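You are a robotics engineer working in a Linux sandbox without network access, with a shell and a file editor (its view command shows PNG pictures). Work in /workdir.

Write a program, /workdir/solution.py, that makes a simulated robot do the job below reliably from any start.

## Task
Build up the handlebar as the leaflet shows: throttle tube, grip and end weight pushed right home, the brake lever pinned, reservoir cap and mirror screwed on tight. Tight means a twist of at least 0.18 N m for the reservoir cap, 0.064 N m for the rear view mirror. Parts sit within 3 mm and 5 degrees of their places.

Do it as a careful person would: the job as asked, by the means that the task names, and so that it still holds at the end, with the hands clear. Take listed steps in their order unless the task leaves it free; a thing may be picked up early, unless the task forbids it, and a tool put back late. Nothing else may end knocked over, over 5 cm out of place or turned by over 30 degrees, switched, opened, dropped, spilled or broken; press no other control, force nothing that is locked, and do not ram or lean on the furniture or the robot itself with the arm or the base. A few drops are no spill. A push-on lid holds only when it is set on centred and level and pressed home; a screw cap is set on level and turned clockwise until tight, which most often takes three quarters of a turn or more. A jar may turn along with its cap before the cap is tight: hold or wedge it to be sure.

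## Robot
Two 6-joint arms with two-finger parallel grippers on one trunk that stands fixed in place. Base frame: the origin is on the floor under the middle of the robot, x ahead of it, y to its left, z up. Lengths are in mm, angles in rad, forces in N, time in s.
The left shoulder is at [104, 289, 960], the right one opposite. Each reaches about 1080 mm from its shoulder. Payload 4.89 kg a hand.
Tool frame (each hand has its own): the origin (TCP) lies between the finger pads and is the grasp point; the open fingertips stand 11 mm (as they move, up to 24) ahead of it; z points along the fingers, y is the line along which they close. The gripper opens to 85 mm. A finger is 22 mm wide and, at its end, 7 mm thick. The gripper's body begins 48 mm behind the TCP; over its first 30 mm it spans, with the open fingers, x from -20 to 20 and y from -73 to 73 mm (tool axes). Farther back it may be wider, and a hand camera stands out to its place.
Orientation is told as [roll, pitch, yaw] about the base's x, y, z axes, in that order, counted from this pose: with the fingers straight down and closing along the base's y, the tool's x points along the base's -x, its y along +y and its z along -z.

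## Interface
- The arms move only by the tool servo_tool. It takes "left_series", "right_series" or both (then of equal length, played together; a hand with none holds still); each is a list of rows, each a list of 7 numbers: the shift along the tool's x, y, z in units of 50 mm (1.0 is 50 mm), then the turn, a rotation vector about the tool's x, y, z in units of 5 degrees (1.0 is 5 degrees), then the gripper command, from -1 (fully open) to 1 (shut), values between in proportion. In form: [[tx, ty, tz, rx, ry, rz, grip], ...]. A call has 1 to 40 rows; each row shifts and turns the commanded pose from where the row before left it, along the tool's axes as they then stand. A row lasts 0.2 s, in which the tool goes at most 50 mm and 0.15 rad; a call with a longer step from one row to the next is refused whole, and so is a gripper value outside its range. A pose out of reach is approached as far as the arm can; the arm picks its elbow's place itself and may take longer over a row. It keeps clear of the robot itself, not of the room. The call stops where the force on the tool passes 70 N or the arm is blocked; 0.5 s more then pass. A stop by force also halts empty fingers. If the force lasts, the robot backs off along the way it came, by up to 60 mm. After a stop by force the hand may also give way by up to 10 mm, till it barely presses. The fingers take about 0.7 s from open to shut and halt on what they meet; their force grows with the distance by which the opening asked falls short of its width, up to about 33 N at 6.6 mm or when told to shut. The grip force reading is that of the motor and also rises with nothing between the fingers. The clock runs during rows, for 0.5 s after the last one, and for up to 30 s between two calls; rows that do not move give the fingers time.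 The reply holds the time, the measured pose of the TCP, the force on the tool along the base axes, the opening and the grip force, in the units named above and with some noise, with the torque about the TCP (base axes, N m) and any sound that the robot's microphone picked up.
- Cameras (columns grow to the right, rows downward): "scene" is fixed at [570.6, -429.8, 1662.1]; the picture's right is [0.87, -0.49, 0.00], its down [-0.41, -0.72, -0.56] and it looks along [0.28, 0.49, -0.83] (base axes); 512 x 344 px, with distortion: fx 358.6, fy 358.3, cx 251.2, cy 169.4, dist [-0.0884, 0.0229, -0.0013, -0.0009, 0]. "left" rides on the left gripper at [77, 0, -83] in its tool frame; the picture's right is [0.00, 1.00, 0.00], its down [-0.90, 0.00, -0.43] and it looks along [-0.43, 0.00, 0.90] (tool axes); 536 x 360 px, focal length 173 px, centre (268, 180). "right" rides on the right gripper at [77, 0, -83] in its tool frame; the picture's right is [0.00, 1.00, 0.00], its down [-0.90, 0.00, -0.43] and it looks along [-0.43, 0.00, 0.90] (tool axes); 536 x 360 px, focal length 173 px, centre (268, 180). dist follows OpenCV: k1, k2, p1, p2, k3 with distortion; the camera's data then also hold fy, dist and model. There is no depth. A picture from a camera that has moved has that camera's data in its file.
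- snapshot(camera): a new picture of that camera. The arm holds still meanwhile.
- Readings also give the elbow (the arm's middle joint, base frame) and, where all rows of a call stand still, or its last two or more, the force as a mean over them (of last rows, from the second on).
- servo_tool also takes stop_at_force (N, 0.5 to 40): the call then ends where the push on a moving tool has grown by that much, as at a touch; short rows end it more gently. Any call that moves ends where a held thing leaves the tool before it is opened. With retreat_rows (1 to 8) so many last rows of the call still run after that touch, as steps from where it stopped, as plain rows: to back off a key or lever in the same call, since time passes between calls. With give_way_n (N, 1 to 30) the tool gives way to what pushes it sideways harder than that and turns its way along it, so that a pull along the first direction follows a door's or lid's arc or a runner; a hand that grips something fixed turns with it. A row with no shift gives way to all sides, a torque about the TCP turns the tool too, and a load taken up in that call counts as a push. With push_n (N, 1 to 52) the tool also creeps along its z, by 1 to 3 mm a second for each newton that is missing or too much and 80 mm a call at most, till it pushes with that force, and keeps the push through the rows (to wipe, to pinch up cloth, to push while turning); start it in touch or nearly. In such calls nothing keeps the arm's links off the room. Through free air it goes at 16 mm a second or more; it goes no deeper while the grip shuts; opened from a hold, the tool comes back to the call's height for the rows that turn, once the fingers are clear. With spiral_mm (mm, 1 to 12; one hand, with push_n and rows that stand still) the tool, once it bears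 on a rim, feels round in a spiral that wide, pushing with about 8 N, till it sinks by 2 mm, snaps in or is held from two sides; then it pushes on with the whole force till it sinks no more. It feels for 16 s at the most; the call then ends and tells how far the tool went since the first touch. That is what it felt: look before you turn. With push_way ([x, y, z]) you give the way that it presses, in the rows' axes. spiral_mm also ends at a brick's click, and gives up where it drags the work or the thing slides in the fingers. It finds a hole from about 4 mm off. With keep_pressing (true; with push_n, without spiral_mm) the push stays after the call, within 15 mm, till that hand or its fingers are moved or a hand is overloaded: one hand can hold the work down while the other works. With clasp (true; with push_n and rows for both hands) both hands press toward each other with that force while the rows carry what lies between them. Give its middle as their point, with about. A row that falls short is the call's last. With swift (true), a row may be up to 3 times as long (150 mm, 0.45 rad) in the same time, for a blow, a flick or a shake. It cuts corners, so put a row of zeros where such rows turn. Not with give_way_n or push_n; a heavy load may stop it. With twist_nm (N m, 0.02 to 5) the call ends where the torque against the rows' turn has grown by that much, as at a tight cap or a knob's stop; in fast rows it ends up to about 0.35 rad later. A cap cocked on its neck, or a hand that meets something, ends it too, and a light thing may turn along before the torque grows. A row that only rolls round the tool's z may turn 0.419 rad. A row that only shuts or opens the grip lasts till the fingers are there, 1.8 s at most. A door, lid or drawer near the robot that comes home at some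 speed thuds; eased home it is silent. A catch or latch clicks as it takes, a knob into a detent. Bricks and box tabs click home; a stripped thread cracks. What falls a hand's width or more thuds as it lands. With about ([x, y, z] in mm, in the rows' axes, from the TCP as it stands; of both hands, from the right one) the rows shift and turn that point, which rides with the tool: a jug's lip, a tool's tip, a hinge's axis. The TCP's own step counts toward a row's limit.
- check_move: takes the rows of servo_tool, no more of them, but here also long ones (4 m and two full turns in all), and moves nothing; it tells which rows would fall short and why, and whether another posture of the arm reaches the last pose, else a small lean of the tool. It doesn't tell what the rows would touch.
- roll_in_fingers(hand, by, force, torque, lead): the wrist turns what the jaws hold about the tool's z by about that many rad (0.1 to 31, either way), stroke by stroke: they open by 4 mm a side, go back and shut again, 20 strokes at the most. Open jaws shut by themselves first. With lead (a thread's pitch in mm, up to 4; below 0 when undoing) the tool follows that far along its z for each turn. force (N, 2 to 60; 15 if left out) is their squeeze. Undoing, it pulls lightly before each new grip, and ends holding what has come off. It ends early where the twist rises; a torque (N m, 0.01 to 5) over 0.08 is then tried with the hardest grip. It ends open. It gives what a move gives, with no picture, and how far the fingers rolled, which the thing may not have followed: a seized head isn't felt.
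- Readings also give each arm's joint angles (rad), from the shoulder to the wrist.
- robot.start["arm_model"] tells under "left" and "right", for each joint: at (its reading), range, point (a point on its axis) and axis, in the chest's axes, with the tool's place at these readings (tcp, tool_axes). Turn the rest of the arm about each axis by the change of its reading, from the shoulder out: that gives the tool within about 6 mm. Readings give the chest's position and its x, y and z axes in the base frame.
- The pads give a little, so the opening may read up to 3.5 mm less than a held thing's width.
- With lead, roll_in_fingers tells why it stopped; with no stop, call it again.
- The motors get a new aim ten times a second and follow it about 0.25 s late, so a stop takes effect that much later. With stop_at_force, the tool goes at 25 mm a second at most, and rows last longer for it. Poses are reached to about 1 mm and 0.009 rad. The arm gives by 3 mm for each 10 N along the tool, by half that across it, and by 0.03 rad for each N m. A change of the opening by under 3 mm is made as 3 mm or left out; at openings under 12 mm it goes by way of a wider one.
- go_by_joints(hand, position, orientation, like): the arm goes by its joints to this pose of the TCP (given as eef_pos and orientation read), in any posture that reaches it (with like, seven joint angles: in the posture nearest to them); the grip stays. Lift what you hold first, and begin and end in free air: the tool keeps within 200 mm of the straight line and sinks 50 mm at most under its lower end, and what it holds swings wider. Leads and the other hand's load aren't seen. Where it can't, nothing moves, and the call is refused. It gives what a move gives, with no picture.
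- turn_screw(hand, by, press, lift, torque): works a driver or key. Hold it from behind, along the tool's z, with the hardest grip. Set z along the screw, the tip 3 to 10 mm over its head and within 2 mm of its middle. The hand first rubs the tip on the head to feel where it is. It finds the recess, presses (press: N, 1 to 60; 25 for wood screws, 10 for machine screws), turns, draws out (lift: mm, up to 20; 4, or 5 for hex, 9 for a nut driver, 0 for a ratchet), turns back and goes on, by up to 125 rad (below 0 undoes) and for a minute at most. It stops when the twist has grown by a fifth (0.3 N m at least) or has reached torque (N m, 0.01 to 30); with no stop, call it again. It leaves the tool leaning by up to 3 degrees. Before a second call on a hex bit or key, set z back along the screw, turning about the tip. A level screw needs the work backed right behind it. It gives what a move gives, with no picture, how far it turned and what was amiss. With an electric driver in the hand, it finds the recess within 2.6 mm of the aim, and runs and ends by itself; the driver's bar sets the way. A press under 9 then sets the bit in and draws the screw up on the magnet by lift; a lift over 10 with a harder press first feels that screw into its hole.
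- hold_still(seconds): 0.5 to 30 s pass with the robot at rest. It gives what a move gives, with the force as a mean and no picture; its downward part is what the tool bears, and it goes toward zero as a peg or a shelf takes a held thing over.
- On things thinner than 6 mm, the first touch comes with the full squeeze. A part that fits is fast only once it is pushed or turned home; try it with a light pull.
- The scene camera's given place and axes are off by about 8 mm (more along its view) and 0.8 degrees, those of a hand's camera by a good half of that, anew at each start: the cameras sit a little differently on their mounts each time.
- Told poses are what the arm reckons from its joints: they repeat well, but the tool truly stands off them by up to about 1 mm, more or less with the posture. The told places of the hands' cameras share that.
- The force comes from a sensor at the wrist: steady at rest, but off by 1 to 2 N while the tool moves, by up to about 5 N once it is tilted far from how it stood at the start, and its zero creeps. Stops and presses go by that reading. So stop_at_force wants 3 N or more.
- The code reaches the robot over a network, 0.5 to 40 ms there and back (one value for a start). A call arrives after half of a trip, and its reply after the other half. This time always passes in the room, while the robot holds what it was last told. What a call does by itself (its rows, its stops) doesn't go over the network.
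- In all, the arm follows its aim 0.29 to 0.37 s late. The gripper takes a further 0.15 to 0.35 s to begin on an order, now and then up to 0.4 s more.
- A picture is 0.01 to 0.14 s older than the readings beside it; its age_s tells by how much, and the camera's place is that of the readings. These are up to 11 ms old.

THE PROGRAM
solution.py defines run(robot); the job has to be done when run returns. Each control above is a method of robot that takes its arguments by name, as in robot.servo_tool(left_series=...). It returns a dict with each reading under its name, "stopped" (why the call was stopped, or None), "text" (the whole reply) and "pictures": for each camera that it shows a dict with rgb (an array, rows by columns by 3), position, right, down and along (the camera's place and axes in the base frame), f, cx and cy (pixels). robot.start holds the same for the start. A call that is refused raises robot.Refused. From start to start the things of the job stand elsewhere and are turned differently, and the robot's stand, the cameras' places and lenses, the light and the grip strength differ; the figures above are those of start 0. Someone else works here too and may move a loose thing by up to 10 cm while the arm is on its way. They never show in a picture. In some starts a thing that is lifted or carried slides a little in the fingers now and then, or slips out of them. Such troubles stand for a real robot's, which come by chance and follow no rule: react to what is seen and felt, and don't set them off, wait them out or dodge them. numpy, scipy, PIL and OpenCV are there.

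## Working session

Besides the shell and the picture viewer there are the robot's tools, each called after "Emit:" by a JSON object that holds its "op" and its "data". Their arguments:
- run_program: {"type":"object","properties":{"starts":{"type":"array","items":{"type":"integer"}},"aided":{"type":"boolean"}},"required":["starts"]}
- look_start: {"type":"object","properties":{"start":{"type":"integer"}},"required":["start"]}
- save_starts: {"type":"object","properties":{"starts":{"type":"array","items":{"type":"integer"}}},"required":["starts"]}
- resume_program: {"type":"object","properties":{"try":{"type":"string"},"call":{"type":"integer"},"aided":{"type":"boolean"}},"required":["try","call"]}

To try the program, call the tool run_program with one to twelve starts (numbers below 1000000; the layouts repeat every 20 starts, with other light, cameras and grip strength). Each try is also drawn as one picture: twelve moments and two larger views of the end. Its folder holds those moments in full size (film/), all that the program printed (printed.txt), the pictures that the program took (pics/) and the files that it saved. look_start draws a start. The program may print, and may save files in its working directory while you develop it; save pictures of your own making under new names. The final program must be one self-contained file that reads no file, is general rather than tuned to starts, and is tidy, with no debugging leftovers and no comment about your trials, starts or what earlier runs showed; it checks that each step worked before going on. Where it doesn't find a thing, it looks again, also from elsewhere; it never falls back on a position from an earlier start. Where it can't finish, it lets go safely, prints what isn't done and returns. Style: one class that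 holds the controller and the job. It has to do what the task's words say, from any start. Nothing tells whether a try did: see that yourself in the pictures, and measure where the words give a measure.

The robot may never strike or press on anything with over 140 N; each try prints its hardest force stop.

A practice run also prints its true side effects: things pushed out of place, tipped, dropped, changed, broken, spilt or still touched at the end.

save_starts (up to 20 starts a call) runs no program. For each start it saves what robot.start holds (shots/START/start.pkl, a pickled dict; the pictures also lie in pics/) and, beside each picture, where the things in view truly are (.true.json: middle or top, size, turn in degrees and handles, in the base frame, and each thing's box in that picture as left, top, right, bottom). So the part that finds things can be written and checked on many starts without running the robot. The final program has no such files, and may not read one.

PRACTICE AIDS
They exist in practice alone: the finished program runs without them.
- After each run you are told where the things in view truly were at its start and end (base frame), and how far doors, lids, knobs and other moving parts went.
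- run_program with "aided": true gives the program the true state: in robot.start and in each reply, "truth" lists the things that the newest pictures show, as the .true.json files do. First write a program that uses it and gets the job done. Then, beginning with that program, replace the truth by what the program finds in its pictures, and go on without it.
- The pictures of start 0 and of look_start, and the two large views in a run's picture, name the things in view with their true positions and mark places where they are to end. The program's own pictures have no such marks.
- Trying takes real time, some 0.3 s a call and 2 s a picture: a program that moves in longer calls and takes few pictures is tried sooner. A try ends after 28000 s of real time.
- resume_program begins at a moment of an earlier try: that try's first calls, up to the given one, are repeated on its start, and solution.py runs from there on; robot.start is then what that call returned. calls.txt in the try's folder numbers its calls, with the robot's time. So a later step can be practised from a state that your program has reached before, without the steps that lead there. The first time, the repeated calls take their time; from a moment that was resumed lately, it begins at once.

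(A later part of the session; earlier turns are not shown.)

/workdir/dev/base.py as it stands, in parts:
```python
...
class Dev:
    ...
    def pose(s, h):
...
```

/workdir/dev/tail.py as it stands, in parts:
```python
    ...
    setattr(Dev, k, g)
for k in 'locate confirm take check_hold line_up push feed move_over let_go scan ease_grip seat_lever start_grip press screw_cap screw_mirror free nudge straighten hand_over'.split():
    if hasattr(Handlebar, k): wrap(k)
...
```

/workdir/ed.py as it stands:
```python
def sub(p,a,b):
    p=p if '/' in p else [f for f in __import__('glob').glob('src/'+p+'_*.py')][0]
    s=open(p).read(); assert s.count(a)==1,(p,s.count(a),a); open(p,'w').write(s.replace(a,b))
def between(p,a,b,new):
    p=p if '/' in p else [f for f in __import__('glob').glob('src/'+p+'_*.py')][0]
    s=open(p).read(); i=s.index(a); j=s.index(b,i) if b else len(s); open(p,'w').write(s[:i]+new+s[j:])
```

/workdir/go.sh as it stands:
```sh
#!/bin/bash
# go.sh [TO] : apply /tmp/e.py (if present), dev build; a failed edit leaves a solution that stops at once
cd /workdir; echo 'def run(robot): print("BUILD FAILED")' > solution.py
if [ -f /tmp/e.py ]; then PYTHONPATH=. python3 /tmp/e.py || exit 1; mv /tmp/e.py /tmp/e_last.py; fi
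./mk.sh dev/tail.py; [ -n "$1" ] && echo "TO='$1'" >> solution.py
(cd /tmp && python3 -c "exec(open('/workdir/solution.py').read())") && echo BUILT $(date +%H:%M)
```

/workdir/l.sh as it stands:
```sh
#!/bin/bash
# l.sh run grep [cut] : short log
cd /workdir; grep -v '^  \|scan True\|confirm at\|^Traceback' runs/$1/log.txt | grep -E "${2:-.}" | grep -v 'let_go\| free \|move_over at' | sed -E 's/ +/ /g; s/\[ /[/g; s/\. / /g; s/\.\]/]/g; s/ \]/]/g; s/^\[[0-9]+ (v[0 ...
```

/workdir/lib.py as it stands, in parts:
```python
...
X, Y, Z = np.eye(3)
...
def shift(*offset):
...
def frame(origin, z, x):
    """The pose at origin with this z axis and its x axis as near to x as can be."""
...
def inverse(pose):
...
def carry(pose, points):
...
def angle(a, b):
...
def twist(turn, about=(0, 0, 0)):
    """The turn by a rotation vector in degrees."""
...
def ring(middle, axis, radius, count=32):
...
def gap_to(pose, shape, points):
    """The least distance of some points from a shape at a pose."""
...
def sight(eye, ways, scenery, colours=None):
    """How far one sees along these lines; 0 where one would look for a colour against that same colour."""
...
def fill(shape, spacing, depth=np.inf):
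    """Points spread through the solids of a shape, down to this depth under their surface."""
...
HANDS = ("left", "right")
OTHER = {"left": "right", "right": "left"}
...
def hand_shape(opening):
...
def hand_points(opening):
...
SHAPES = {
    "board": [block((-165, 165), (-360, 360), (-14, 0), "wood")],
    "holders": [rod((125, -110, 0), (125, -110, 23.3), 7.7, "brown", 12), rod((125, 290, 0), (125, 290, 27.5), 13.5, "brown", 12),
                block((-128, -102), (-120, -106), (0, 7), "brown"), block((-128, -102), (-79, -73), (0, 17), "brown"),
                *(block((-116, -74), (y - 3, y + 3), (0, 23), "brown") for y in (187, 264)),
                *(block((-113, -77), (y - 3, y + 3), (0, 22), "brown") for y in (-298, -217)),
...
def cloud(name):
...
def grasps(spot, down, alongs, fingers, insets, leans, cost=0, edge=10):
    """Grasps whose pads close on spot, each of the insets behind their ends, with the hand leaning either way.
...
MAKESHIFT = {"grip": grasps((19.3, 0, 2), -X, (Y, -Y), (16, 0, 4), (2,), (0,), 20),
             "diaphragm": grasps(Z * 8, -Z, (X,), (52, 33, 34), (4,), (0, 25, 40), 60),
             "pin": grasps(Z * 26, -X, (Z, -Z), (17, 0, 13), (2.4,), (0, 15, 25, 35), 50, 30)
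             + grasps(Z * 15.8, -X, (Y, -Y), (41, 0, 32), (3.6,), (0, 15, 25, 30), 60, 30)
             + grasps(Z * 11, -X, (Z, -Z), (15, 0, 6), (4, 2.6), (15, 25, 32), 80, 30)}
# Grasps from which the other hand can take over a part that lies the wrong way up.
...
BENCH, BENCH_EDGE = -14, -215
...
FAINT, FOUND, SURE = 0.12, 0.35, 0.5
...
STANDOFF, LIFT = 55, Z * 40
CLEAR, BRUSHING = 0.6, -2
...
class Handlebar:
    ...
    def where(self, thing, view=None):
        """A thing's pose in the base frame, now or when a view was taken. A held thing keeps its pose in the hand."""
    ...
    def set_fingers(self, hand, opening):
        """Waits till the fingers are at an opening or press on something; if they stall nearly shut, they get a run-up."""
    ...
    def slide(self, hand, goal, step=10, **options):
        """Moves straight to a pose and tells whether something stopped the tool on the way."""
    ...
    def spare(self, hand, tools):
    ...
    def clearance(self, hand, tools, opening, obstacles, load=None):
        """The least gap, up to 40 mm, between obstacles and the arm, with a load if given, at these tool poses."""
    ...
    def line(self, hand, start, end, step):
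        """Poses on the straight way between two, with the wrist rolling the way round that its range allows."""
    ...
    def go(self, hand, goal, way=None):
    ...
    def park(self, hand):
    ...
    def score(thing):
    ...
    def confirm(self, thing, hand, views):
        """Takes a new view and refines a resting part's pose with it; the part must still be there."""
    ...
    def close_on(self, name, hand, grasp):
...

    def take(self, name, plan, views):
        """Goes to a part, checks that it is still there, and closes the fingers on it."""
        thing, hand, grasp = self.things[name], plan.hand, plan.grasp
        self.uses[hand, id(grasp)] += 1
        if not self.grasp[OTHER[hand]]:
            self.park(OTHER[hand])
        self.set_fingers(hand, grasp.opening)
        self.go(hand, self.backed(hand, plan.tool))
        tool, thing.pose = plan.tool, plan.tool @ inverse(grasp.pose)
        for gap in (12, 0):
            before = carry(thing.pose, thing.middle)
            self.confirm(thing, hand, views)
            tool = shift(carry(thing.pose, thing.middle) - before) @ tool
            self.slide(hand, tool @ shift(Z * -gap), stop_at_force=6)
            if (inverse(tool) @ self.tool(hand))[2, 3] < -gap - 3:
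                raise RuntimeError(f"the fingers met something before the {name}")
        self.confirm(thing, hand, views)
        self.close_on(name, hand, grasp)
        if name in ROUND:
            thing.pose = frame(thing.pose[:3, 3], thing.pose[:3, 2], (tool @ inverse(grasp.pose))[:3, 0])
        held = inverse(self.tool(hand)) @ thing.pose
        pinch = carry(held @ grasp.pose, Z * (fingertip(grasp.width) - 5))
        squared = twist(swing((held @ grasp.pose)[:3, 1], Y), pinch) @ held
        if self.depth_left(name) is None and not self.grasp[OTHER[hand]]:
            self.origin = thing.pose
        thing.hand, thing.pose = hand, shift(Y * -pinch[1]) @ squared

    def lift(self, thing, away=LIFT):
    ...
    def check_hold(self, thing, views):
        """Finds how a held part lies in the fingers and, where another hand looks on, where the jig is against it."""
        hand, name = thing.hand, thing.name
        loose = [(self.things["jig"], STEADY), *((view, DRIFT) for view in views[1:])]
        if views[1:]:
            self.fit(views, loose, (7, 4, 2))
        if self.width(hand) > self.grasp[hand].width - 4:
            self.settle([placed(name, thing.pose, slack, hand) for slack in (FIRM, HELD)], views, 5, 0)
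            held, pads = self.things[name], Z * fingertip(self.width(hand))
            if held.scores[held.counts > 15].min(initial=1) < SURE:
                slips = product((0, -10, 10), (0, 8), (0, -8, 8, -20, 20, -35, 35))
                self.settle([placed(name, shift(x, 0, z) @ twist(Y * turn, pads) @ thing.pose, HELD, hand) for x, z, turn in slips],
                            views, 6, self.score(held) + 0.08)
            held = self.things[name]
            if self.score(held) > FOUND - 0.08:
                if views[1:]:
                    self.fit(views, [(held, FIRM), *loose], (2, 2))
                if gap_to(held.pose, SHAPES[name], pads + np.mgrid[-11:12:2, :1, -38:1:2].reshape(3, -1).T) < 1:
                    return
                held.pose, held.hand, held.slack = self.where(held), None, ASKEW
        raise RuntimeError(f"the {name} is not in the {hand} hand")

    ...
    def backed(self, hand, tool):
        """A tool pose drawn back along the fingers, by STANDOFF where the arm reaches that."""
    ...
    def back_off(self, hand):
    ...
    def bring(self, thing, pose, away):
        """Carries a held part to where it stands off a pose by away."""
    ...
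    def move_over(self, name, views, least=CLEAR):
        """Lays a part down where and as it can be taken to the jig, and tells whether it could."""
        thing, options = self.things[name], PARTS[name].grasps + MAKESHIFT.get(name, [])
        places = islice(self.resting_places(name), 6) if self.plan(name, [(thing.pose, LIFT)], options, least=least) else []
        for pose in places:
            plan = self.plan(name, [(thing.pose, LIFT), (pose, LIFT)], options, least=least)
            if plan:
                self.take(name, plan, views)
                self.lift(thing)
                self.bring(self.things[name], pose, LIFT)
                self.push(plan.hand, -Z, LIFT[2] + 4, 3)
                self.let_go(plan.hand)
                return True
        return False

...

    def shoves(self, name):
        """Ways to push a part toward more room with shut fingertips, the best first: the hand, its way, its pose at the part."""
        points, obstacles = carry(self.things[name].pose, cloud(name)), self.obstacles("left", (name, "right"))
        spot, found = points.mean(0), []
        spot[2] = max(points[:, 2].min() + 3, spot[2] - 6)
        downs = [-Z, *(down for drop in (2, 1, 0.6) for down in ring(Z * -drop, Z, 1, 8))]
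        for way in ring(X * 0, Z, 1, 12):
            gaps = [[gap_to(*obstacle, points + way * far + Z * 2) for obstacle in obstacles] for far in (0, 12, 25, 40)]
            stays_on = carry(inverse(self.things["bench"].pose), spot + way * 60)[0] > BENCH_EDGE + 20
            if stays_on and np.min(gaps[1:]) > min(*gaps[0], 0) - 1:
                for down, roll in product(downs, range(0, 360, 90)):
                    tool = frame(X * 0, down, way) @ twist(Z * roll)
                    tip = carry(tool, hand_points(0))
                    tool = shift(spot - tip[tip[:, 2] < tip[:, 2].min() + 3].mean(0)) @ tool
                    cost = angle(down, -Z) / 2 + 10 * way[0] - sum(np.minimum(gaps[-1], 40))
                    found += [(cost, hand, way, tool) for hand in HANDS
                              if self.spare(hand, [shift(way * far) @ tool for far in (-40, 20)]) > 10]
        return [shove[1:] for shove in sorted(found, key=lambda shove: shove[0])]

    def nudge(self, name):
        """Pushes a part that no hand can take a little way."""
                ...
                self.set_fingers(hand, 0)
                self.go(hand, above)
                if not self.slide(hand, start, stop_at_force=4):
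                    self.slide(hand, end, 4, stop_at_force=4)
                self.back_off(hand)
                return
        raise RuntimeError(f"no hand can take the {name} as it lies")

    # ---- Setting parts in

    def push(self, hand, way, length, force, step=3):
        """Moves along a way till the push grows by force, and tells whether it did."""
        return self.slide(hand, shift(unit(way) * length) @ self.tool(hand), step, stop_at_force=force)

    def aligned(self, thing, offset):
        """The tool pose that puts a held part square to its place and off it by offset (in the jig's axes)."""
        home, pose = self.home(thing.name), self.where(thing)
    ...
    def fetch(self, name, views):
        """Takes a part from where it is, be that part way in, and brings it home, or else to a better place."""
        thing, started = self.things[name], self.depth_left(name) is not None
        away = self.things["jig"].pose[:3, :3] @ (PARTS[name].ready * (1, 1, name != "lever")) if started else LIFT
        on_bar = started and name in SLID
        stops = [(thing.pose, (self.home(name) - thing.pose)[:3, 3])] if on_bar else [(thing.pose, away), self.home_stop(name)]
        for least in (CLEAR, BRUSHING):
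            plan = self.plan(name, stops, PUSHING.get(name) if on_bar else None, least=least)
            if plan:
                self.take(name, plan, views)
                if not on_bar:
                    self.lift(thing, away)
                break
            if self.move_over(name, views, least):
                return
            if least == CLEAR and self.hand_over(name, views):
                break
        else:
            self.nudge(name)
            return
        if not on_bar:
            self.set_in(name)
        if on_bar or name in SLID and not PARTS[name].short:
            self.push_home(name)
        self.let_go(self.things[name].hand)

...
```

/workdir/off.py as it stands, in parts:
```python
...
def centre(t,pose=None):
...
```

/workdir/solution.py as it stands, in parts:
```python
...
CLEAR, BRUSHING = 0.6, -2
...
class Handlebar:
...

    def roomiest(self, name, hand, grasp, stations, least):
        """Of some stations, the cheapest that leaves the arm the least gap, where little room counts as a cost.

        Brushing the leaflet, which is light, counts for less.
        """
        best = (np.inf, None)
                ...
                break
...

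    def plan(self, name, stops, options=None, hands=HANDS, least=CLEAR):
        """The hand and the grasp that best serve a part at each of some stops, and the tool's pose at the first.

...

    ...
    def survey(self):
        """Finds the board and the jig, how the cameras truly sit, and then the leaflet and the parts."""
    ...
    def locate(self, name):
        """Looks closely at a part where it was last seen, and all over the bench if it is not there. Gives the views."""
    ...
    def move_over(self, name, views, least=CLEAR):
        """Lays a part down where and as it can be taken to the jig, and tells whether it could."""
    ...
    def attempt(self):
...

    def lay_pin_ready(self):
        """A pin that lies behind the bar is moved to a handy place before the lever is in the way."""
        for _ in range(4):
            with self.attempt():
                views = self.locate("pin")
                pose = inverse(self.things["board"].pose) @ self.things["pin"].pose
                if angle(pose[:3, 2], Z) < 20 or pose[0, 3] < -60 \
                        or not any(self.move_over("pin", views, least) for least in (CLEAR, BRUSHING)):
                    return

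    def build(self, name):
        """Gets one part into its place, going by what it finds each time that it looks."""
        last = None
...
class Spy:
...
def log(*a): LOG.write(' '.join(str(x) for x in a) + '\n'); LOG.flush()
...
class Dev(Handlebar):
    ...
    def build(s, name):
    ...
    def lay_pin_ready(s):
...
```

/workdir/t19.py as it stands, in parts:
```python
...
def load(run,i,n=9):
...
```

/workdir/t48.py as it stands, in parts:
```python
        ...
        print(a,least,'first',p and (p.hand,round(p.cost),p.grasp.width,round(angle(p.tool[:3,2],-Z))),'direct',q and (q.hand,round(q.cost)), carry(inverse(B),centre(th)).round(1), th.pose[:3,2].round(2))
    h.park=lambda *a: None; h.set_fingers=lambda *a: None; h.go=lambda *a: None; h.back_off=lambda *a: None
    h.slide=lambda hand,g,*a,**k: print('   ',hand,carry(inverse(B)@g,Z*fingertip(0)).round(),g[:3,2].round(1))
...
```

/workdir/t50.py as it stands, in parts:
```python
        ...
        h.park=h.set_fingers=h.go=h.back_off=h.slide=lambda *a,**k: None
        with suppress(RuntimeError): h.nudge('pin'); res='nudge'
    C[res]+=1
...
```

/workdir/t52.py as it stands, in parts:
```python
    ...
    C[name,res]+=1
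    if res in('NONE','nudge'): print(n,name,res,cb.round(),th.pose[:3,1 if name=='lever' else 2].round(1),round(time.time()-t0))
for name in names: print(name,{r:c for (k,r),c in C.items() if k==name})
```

```bash
cd /workdir && ./l.sh 068_start65 " mirror |STOP" 170 | tail -42; for n in 60 61 63 69 72; do echo "-- $n"; ./l.sh 068_start$n "NUDGES|diaphragm (take|hold FAILED|DROP|nudge)" 120 | sed -E 's/ s\.[0-9./,]+//'; done
```

```text
v179 mirror hand_over FAILED the mirror is not in the right hand off [-168.8 -7.1 13] 62.1 s.28/83 r w16.0 F[1.6 -1.4 -0.3] ERR [0.8 -1 0.2] tilt 62
v179 mirror push True at [-106.2 33.7 77.1] tilt 62 s.28/83 r w16.0 F[-1.5 -1.7 -0.4]
v185 mirror locate at [-119 28.4 12.7] tilt 88 s.47/211,.51/196,.38/193 ERR [-0.7 0.2 2.4] tilt 87
v185 mirror move_over False at [-119 28.4 12.7] tilt 88 s.47/211,.51/196,.38/193 ERR [-0.7 0.2 2.4] tilt 87
v188 mirror take at [-119.4 28.4 14] tilt 88 s.41/212,.50/199,.38/194,.43/229,.43/295,.42/311 r w9.6 F[0.7 0.4 -0.1]
v189 mirror hold at [-119.5 27.9 55.5] tilt 91 s.48/286 r w9.6 F[0.8 -0.5 -2.6] ERR [-1.2 -0.3 5.1] tilt 88
v190 mirror hold at [-111.8 19.7 164.1] tilt 74 s.39/283 r w9.6 F[1.5 -0.8 -1.7] ERR [2.5 -4.4 2.7] tilt 72
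v194 mirror take at [-115.6 24.1 160.9] tilt 73 s.35/281,.50/134,.69/106,.56/130,.58/118 l w16.0 F[-2.8 6.5 -0.3]
v195 mirror hold at [-113.4 22.9 163.2] tilt 74 s.64/99 l w16.0 F[1.3 1.3 -1] ERR [-0.1 0.7 0.9] tilt 74
v195 mirror hand_over True at [-113.4 22.9 163.2] tilt 74 s.64/99 l w16.0 F[1.3 1.3 -1] ERR [-0.1 0.7 0.9] tilt 74
v198 mirror hold FAILED the mirror is not in the left hand off [-1 -1.5 24.2] 0.6 s.31/85,.11/214,.41/140 l w16.0 F[0.2 0.4 -0.8] ERR [-0.3 2.7 2] tilt 3
v198 mirror line_up FAILED the mirror is not in the left hand off [-1 -1.5 24.2] 0.6 s.31/85,.11/214,.41/140 l w16.0 F[0.2 0.4 -0.8] ERR [-0.3 2.7 2] tilt 3
v198 mirror push True at [125.2 295.8 98.6] tilt 0 s.31/85,.11/214,.41/140 l w16.0 F[0.3 0.7 0.7]
v223 mirror locate at [172.3 236.1 17.4] tilt 107 s.39/171,.40/186,.32/163 ERR [-7.3 -5.1 0] tilt 107
v223 mirror move_over False at [172.3 236.1 17.4] tilt 107 s.39/171,.40/186,.32/163 ERR [-7.3 -5.1 0] tilt 107
v226 mirror take at [173 236.9 18] tilt 106 s.39/170,.41/183,.31/163,.36/197,.31/249,.28/251 l w10.0 F[-0.3 0.5 1.3]
[620] STOP left stopped in row 6 (left hand): the held thing left the tool
v227 mirror hold FAILED the mirror is not in the left hand at [172.5 237.1 57.6] tilt 106 s.39/170,.41/183,.31/163,.36/197,.31/249,.28/251 l w0.0 F[0.1 1.1 1] ERR [-5.2 -
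v227 mirror hand_over FAILED the mirror is not in the left hand at [172.5 237.1 57.6] tilt 106 s.39/170,.41/183,.31/163,.36/197,.31/249,.28/251 l w0.0 F[0.1 1.1 1] ERR [-
v266 mirror locate FAILED the mirror is nowhere to be seen
v266 mirror free
v266 mirror free
v299 mirror locate at [176.4 251.9 19.4] tilt 108 s.47/181,.44/195,.40/170 ERR [-1.3 1.7 1] tilt 108
v299 mirror move_over False at [176.4 251.9 19.4] tilt 108 s.47/181,.44/195,.40/170 ERR [-1.3 1.7 1] tilt 108
v302 mirror take at [176.5 251.6 19.7] tilt 107 s.47/182,.42/196,.38/170,.55/189,.52/233,.51/235 l w10.0 F[-0.1 -0.3 2.8]
v303 mirror hold at [176.1 251.6 60] tilt 110 s.56/222 l w10.0 F[0.4 -0.1 1.1] ERR [-1.6 0.4 2.6] tilt 111
v304 mirror hold off [-136.1 46.9 65.2] 89.6 s.29/231 l w10.0 F[0.9 0.2 -1.6] ERR [0.6 2.9 1.3] tilt 90
v308 mirror take off [-137.2 43.8 64.2] 89.4 s.28/242,.61/138,.43/92,.42/119,.46/109 r w16.0 F[2.2 -1.5 0.7]
v309 mirror hold off [-137.5 43.3 63.8] 89.4 s.36/82 r w16.0 F[2.1 -2.6 -0.4] ERR [0.3 -0.6 0.1] tilt 90
v309 mirror hand_over True off [-137.5 43.3 63.8] 89.4 s.36/82 r w16.0 F[2.1 -2.6 -0.4] ERR [0.3 -0.6 0.1] tilt 90
v312 mirror hold off [-0.5 0.2 22.9] 0.4 s.53/67,.22/208,.42/138 r w16.0 F[1.2 -1.2 -1.7] ERR [0.3 -0.7 -0.9] tilt 1
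v312 mirror line_up off [-0.9 -0.9 23.7] 0.5 s.53/67,.22/208,.42/138 r w16.0 F[1.1 -1.4 -2.6]
v312 mirror push True off [-0.6 0.3 2.3] 0.3 s.53/67,.22/208,.42/138 r w16.0 F[1 -1 -0.3]
v312 mirror feed True off [-0.6 0.3 2.3] 0.3 s.53/67,.22/208,.42/138 r w16.0 F[1 -1 -0.3]
v315 mirror locate off [-1.2 0.3 4.1] 0.7 s.73/122,.70/54,.76/79 ERR [-0.8 -0.2 0.4] tilt 0
v316 mirror confirm off [-1.5 0.3 4.2] 0.7 s.73/121,.71/54,.76/80,.68/112 ERR [-0.9 -0.2 0.5] tilt 0
v317 mirror confirm off [-1.4 0.4 4.4] 0.7 s.72/122,.71/54,.74/81,.68/112,.61/142 ERR [-0.9 -0.2 0.7] tilt 0
v318 mirror confirm off [-1.2 0.7 4.5] 0.6 s.72/121,.71/54,.73/81,.67/112,.62/142,.68/131 ERR [-0.8 -0 0.8] tilt 0
v318 mirror take off [1.3 0.6 4.5] 0.4 s.72/121,.71/54,.73/81,.67/112,.62/142,.68/131 l w16.0 F[2.5 -0.3 1.1]
v318 mirror screw_mirror off [0.8 0.7 5.4] 0.2 s.72/121,.71/54,.73/81,.67/112,.62/142,.68/131
v321 mirror locate off [-1.4 0.3 0.6] 0.6 s.71/120,.68/54,.75/77 ERR [-0.9 0.4 -0.2] tilt 0
== mirror cpu 351
-- 60
NUDGES lever ODD cap plate
v130 diaphragm take at [111 397.7 -7.1] tilt 0 l w11.6 F[-0.6 -0.2 0.6]
v131 diaphragm DROP at [110.4 397.7 141.5] tilt 1 l w11.6 F[-0.7 0.2 -0.8]
v147 diaphragm take at [108 391.9 -6.9] tilt 0 l w11.6 F[-0.6 -0.1 2.1]
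v163 diaphragm take off [-78 91.2 -107.3] 0.2 l w11.6 F[-1.2 -0.1 2.4]
-- 61
NUDGES cap ODD cap
v115 diaphragm take at [-71.9 370.7 0.9] tilt 37 l w11.2 F[-1.6 1.9 1.8]
v116 diaphragm DROP off [-0.7 -0.4 26.6] 0.1 l w11.5 F[-0.3 0.7 0.5]
-- 63
NUDGES diaphragm ODD plate cap
v114 diaphragm nudge at [-171.4 254.9 1.5] tilt 54
v120 diaphragm take at [-172.8 266.3 1.2] tilt 47 l w10.9 F[0.7 -0.5 4.9]
v130 diaphragm take at [-137.9 281.9 6.1] tilt 0 l w10.9 F[1.1 0.1 1.9]
-- 69
NUDGES cap ODD plate diaphragm
v102 diaphragm take at [-26.7 279.6 6.8] tilt 0 l w34.1 F[0.3 0.3 2.1]
v103 diaphragm DROP off [-132.4 -19.9 -68.6] 1.1 l w33.5 F[0.5 0.6 0.7]
v110 diaphragm take at [-93.1 91.5 6.9] tilt 0 l w11.7 F[0.7 -0.5 0.6]
-- 72
NUDGES cap ODD diaphragm
v113 diaphragm take FAILED the fingers closed to 38.7 mm on the diaphragm at [-19.3 377.4 -5.2] tilt 8
v119 diaphragm take at [-18.7 377.3 -5.1] tilt 8 l w10.9 F[-1.5 1.4 1]
v120 diaphragm DROP at [1.3 287.1 141.4] tilt 5 l w10.9 F[-1.2 0.6 -0.2]
v134 diaphragm take at [0.8 286.2 6.4] tilt 1 l w10.9 F[-0.9 0.9 1.7]
```

```bash
cd /workdir && cat t43.py; SC=2 OL=1 timeout 100 python3 t43.py mirror:068_start65:179,196,197,198,221,222,223,311; for n in 41 42 43 45 47 49 50 51 53 55 57 58; do ./l.sh 067_start$n "mirror hold" 170 | grep -o " s\.[0-9./,]*" | tr '\n' ' '; echo; done
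```

```text
# t43.py name run:i ... : crops at the last true place of a part
exec(open('t19.py').read())
ims=[]
for a in sys.argv[1:]:
    name,run,l=a.split(':')
    for i in map(int,l.split(',')):
        h,v=load(run,i); T=truths([v]).get(name); t=h.things.get(name)
        at=T['centre'] if T else carry(h.where(t,v),t.middle) if t else h.tool(v.camera)[:3,3]; sc=int(os.environ.get('SC',1))
        im=draw(h,v,[t] if t and os.environ.get('OL') else [],sc=sc,at=at,size=(400//sc,280//sc)); cv2.putText(im:=im.copy(),f'{run[-2:]}:{i}',(3,14),0,.5,(0,255,255)); ims.append(im)
        print(run,i,v.camera[0],T and (T['centre'],T['tilt'],T['yaw']))
tile(ims,min(len(ims),4))
068_start65 179 r ([698.0, 4.0, 904.0], 62, -143.0)
068_start65 196 l ([803.0, 44.0, 960.0], 3, -90.0)
068_start65 197 r ([803.0, 44.0, 959.0], 3, -90.0)
068_start65 198 r ([803.0, 44.0, 959.0], 3, -90.0)
068_start65 221 l ([984.0, 211.0, 772.0], 107, -140.0)
068_start65 222 l ([984.0, 211.0, 772.0], 107, -140.0)
068_start65 223 l ([984.0, 211.0, 772.0], 107, -140.0)
068_start65 311 l ([803.0, 49.0, 960.0], 1, -90.0)
```

View /workdir/v/a.png

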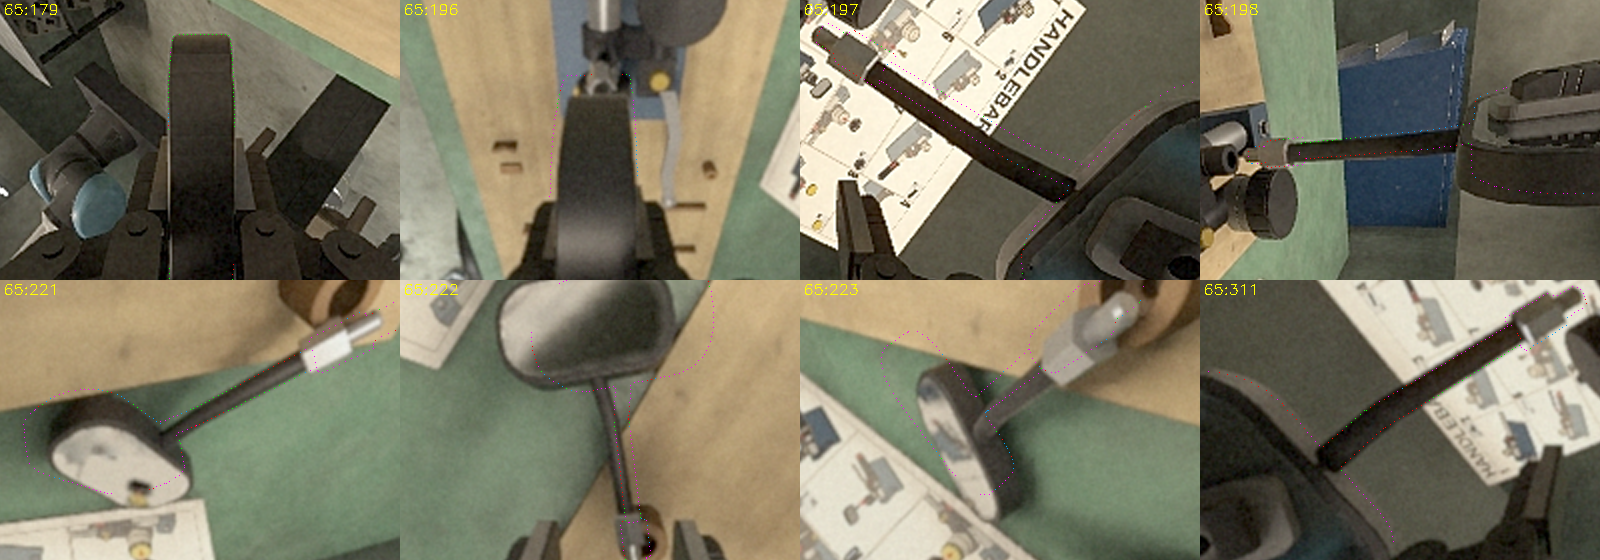

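```bash
cd /workdir && for n in 41 42 43 45 47 49 50 51 53 55 57 58; do ./l.sh 067_start$n "mirror check_hold" 170 | grep -o " s\.[0-9./,]*" | tr '\n' ' '; echo; done; cat > /tmp/e.py <<'EOF'
from ed import *
sub('c','''             + grasps(Z * 11, -X, (Z, -Z), (15, 0, 6), (4, 2.6), (15, 25, 32), 80, 30)}''','''             + [grasp for grasp in grasps(Z * 11, -X, (Z, -Z), (15, 0, 6), (3.6,), (15, 25, 32), 80, 30) if grasp.pose[2, 2] < 0]}''')
sub('c','(52, 33, 34), (4,), (0, 25, 40), 60)','(52, 33, 36), (4,), (0, 25, 40), 60)')
sub('g','''    def take(self, name, plan, views):
        """Goes to a part, checks that it is still there, and closes the fingers on it."""''','''    def take(self, name, plan, views, lower=0):
        """Goes to a part, checks that it is still there, and closes the fingers on it, lower by so much if there is room."""''')
sub('g','''        self.confirm(thing, hand, views)
        self.close_on(name, hand, grasp)''','''        if lower:
            self.push(hand, -Z, lower, 3, 1)
        self.confirm(thing, hand, views)
        self.close_on(name, hand, grasp)''')
sub('g','''                self.take(name, plan, views)
                self.lift(thing)
                self.bring(self.things[name], pose, LIFT)''','''                self.take(name, plan, views, 2.5 * (name == "pin"))
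                self.lift(thing)
                self.bring(self.things[name], pose, LIFT)''')
sub('g','''            if self.score(held) > FOUND - 0.08:''','''            if self.score(held) > (0.27 if name == "diaphragm" else 0.2):''')
between('g','    def shoves(self, name):','    # ---- Setting parts in','''    def drags(self, name):
        """Ways to drag a part toward more room under shut fingertips, the best first: the hand, its pose and its way."""
        thing, shape, obstacles = self.things[name], SHAPES[name], self.obstacles("left", (name, "right"))
        points, found = carry(thing.pose, cloud(name)), []
        downs = [-Z, *(down for drop in (2.5, 1.5, 1, 0.7) for down in ring(Z * -drop, Z, 1, 12))]
        for way, off_centre in product(ring(X * 0, Z, 1, 12), {0, max(shape[0].reach - 12, 0)}):
            over = carry(thing.pose, shape[0].middle) + way * off_centre + Z * 200
            spot = over - Z * sight(over, -Z[None], [(thing.pose, shape)])
            gaps = [[gap_to(*obstacle, points + way * far + Z * 2) for obstacle in obstacles] for far in (0, 8, 16, 25)]
            on_bench = carry(inverse(self.things["bench"].pose), spot + way * 60) > (BENCH_EDGE + 20, -np.inf, BENCH)
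            if on_bench.all() and np.min(gaps[1:]) > min(*gaps[0], 0) - 1:
                for down, roll in product(downs, range(0, 360, 90)):
                    tool = frame(X * 0, down, X if down[2] == -1 else Z) @ twist(Z * roll)
                    tips = carry(tool, hand_points(0))
                    tool = shift(spot - way * 1.5 - tips[tips[:, 2] < tips[:, 2].min() + 0.5].mean(0)) @ tool
                    cost = angle(down, -Z) / 3 + off_centre + 20 * way[0] - sum(np.minimum(gaps[-1], 30))
                    found += [(cost, hand, tool, way * 25) for hand in HANDS
                              if self.spare(hand, [shift(Z * -4) @ tool, shift(way * 25) @ tool]) > 8]
        return [drag[1:] for drag in sorted(found, key=lambda drag: drag[0])]

    def drag(self, name):
        """Drags a part that no hand can take a little way."""
        obstacles = self.obstacles("left", (name, "right"))
        for hand, tool, way in self.drags(name):
            above, end = shift(Z * 8) @ tool, shift(way) @ tool
            legs = ([tool], self.line(hand, tool, end, 8), *(self.line(hand, pose, self.backed(hand, pose), 12) for pose in (above, end)))
            if all(self.clearance(hand, poses, 0, obstacles) > CLEAR for poses in legs):
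                self.park(OTHER[hand])
                self.set_fingers(hand, 0)
                self.go(hand, self.backed(hand, above))
                self.slide(hand, above, stop_at_force=4)
                self.push(hand, -Z, 18, 3, 2)
                self.slide(hand, shift(way) @ self.tool(hand), 2.5, push_n=3, push_way=(-tool[2, :3]).tolist())
                self.slide(hand, shift(Z * 12) @ self.tool(hand))
                self.back_off(hand)
                return
        raise RuntimeError(f"no hand can take the {name} as it lies")

''')
sub('g','self.nudge(name)','self.drag(name)')
sub('dev/tail.py','free nudge','free drag')
EOF
./go.sh; sed -i 's/h.nudge(/h.drag(/' t48.py t50.py; sed -i "s/'NONE','nudge'/'NONE','drag'/" t52.py; sed -i "s/h.back_off=lambda \*a: None/h.back_off=h.push=lambda *a: None/; s/^    h.slide=lambda.*/    h.slide=lambda hand,g,*a,**k: 'push_n' in k and print('  way',(g-h.tool(hand))[:3,3].round()) or 'stop_at_force' in k and print('   ',hand,carry(inverse(B)@g,Z*fingertip(0)).round(),g[:3,2].round(1))/" t48.py; timeout 500 python3 t48.py 068_start73:pin:123 068_start77:pin:92 068_start62:cap:178 068_start66:pin:92 066_start29:diaphragm:110; python3 - <<'EOF'
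exec(open('/workdir/off.py').read())
H=fill(SHAPES['pin'][:1],1)
for g in MAKESHIFT['pin'][-6:]: print(g.pose[:3,2].round(2), round(gap_to(g.pose,hand_shape(6),H),1))
EOF
```

```text
 s.54/139  s.61/89,.26/212,.41/181 
 s.64/130  s.66/88,.31/160,.43/207  s.56/75,.32/224,.34/174 
 s.70/86  s.72/76,.33/206,.45/140 
 s.61/112  s.59/92,.33/208,.43/143 
 s.48/144  s.57/90,.28/210,.40/183 
 s.72/114  s.56/92,.26/211,.45/139 
 s.66/99  s.64/79,.31/210,.57/137 
 s.57/127  s.58/74,.33/214,.46/163  s.61/77,.34/162,.44/165 
 s.76/97  s.69/87,.32/208,.53/140 
 s.70/95  s.78/69,.30/204,.42/159 
 s.78/94  s.67/66,.28/213,.38/171 
 s.54/150  s.61/106,.31/224,.41/177  s.58/104,.34/168,.40/178 
BUILT 09:09
068_start73:pin:123 0.6 first None direct None [222.9 -57.1  -3.5] [-0.03  0.98 -0.17]
068_start73:pin:123 -2 first None direct None [222.9 -57.1  -3.5] [-0.03  0.98 -0.17]
no hand can take the pin as it lies
2.3 s
068_start77:pin:92 0.6 first None direct None [ 244.2 -135.3   -6. ] [ 0.09 -0.99 -0.04]
068_start77:pin:92 -2 first None direct None [ 244.2 -135.3   -6. ] [ 0.09 -0.99 -0.04]
no hand can take the pin as it lies
1.4 s
068_start62:cap:178 0.6 first None direct None [ 93.6 149.   16.3] [0.21 0.02 0.98]
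068_start62:cap:178 -2 first None direct None [ 93.6 149.   16.3] [0.21 0.02 0.98]
    left [ 94. 138.  37.] [-0.  -0.4 -0.9]
  way [-12.  22.   0.]
3.2 s
068_start66:pin:92 0.6 first None direct None [-105.6   12.3   17. ] [-0.01 -0.   -1.  ]
068_start66:pin:92 -2 first None direct None [-105.6   12.3   17. ] [-0.01 -0.   -1.  ]
    left [-104.   12.   41.] [ 0.  0. -1.]
  way [-25.   0.   0.]
1.9 s
066_start29:diaphragm:110 0.6 first None direct None [ 46.6 170.4  16.6] [ 0.  0. -1.]
066_start29:diaphragm:110 -2 first None direct None [ 46.6 170.4  16.6] [ 0.  0. -1.]
    left [ 48. 159.  34.] [-0.  -0.4 -0.9]
  way [-22.  12.   0.]
2.5 s
[-0.85  0.   -0.53] 2.0
[-0.91  0.   -0.42] 3.0
[-0.97  0.   -0.26] 4.4
[-0.97  0.   -0.26] 4.4
[-0.91  0.   -0.42] 3.0
[-0.85  0.   -0.53] 2.0
```

```bash
cd /workdir && cat > t53.py <<'EOF'
exec(open('t19.py').read())
for a in sys.argv[1:]:
    run,name,i=a.split(':'); h,v=load(run,int(i)); th=h.things[name]; B=h.things['board'].pose
    D=h.drags(name); print(a,len(D),'gap',gap_to(h.things['leaflet'].pose,SHAPES['leaflet'],carry(th.pose,cloud(name))), centre(th).round())
    seen=set()
    for hand,tool,way in D:
        key=(hand,*tool[:3,:3].round(1).flat)
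        if key in seen: continue
        seen.add(key)
        gaps={k:round(float(h.clearance(hand,[tool],0,[(h.where(t),SHAPES[k])])),1) for k,t in h.things.items() if k!=name}
        if min(gaps.values())>-6: print(hand,tool[:3,2].round(1),tool[:3,0].round(1),way.round(),{k:g for k,g in gaps.items() if g<3})
EOF
timeout 500 python3 t53.py 068_start73:pin:123 068_start77:pin:92 | head -50
```

```text
068_start73:pin:123 143 gap -3.4869957330564034 [1027.  -87.  749.]
right [ 0.4  0.7 -0.6] [0.3 0.5 0.8] [-25.   0.   0.] {'leaflet': -3.4}
068_start77:pin:92 12 gap 5.016107297199824 [1048.   35.  747.]
```

```bash
cd /workdir && cat > /tmp/e.py <<'EOF'
from ed import *
between('f','    def roomiest(','    def plan(self','''    def room(self, hand, legs, ignore):
        """The least gap on some legs, each poses and an opening. Brushing the leaflet, which is light, counts for less."""
        groups = self.obstacles(hand, (*ignore, "leaflet", OTHER[hand])), [(self.things["leaflet"].pose, SHAPES["leaflet"])]
        hard, soft = (min(self.clearance(hand, poses, opening, group) for poses, opening in legs) for group in groups)
        return min(hard, max(soft, soft / 4))

    def roomiest(self, name, hand, grasp, stations, least):
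        """Of some stations, the cheapest that leaves the arm the least gap, where little room counts as a cost."""
        best = (np.inf, None)
        ground = [(self.things[floor].pose, SHAPES[floor]) for floor in ("board", "bench")]
        for cost, (tool, backed, away) in stations:
            if cost >= best[0]:
                break
            legs = [([tool, *self.line(hand, tool, backed, 12)], grasp.opening),
                    ([tool, *self.line(hand, tool, away, 25)], grasp.width)]
            below = min(self.clearance(hand, poses[:1], opening, ground) for poses, opening in legs)
            if below > least - 1.2:
                gap = self.room(hand, legs, (name, "board", "bench"))
                cost += 8 * max(5 - gap, 0) + 2 * max(3 - below, 0) + 100 * max(CLEAR - min(below, gap), 0)
                if gap > least and cost < best[0]:
                    best = (cost, tool)
        return best

''')
sub('g','''        obstacles = self.obstacles("left", (name, "right"))
        for hand, tool, way in self.drags(name):''','''        for least, (hand, tool, way) in product((CLEAR, BRUSHING), self.drags(name)):''')
sub('g','''if all(self.clearance(hand, poses, 0, obstacles) > CLEAR for poses in legs):''','''if all(self.room(hand, [(poses, 0)], [name]) > least for poses in legs):''')
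sub('g','for drop in (2.5, 1.5, 1, 0.7) for down in ring(Z * -drop, Z, 1, 12))','for drop in (2.5, 1.5, 1, 0.7) for down in ring(Z * -drop, Z, 1, 16))')
between('g','    def lay_pin_ready(self):','    def build(self, name):','''    def lay_pin_ready(self):
        """A pin that lies behind the bar is moved to a handy place before the lever is in the way."""
        for _ in range(5):
            with self.attempt():
                views = self.locate("pin")
                pose = inverse(self.things["board"].pose) @ self.things["pin"].pose
                if angle(pose[:3, 2], Z) < 20 or pose[0, 3] < -60:
                    return
                if not any(self.move_over("pin", views, least) for least in (CLEAR, BRUSHING)):
                    self.drag("pin")

''')
EOF
./go.sh; timeout 500 python3 t48.py 068_start73:pin:123 068_start73:pin:96 068_start77:pin:67 068_start62:cap:178; cat > dev/drag.py <<'EOF'

RNG = np.random.default_rng()
def run(robot):
    h = Dev(Spy(robot)); h.robot.moved = 0
    try:
        h.survey(); h.cur = 'pin'
        if RNG.random() < 0.6:
            with h.attempt(): h.locate('pin'); h.drag('pin')
        h.lay_pin_ready()
        for name in RNG.choice(['diaphragm', 'plate', 'cap'], 2, replace=False):
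            h.cur = name = str(name)
            with h.attempt(): h.locate(name); h.drag(name); h.locate(name)
    except Exception: log(traceback.format_exc()); print('CRASH', traceback.format_exc()[-300:])
EOF
cat dev/drag.py >> solution.py
```

```text
BUILT 09:11
068_start73:pin:123 0.6 first None direct None [222.9 -57.1  -3.5] [-0.03  0.98 -0.17]
068_start73:pin:123 -2 first None direct None [222.9 -57.1  -3.5] [-0.03  0.98 -0.17]
    right [230. -47.  13.] [ 0.6 -0.  -0.8]
  way [-25.   0.   0.]
3.1 s
068_start73:pin:96 0.6 first None direct None [215.  -58.6  -4.1] [-0.09  0.99 -0.1 ]
068_start73:pin:96 -2 first ('right', 327, 32, 30) direct None [215.  -58.6  -4.1] [-0.09  0.99 -0.1 ]
    right [222. -48.  13.] [ 0.6 -0.  -0.8]
  way [-25.   0.   0.]
0.9 s
068_start77:pin:67 0.6 first None direct None [ 244.3 -135.3   -6.6] [ 0.09 -1.   -0.01]
068_start77:pin:67 -2 first None direct None [ 244.3 -135.3   -6.6] [ 0.09 -1.   -0.01]
no hand can take the pin as it lies
1.1 s
068_start62:cap:178 0.6 first None direct None [ 93.6 149.   16.3] [0.21 0.02 0.98]
068_start62:cap:178 -2 first None direct None [ 93.6 149.   16.3] [0.21 0.02 0.98]
    left [ 94. 138.  37.] [-0.  -0.4 -0.9]
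  way [-12.  22.   0.]
2.4 s
```

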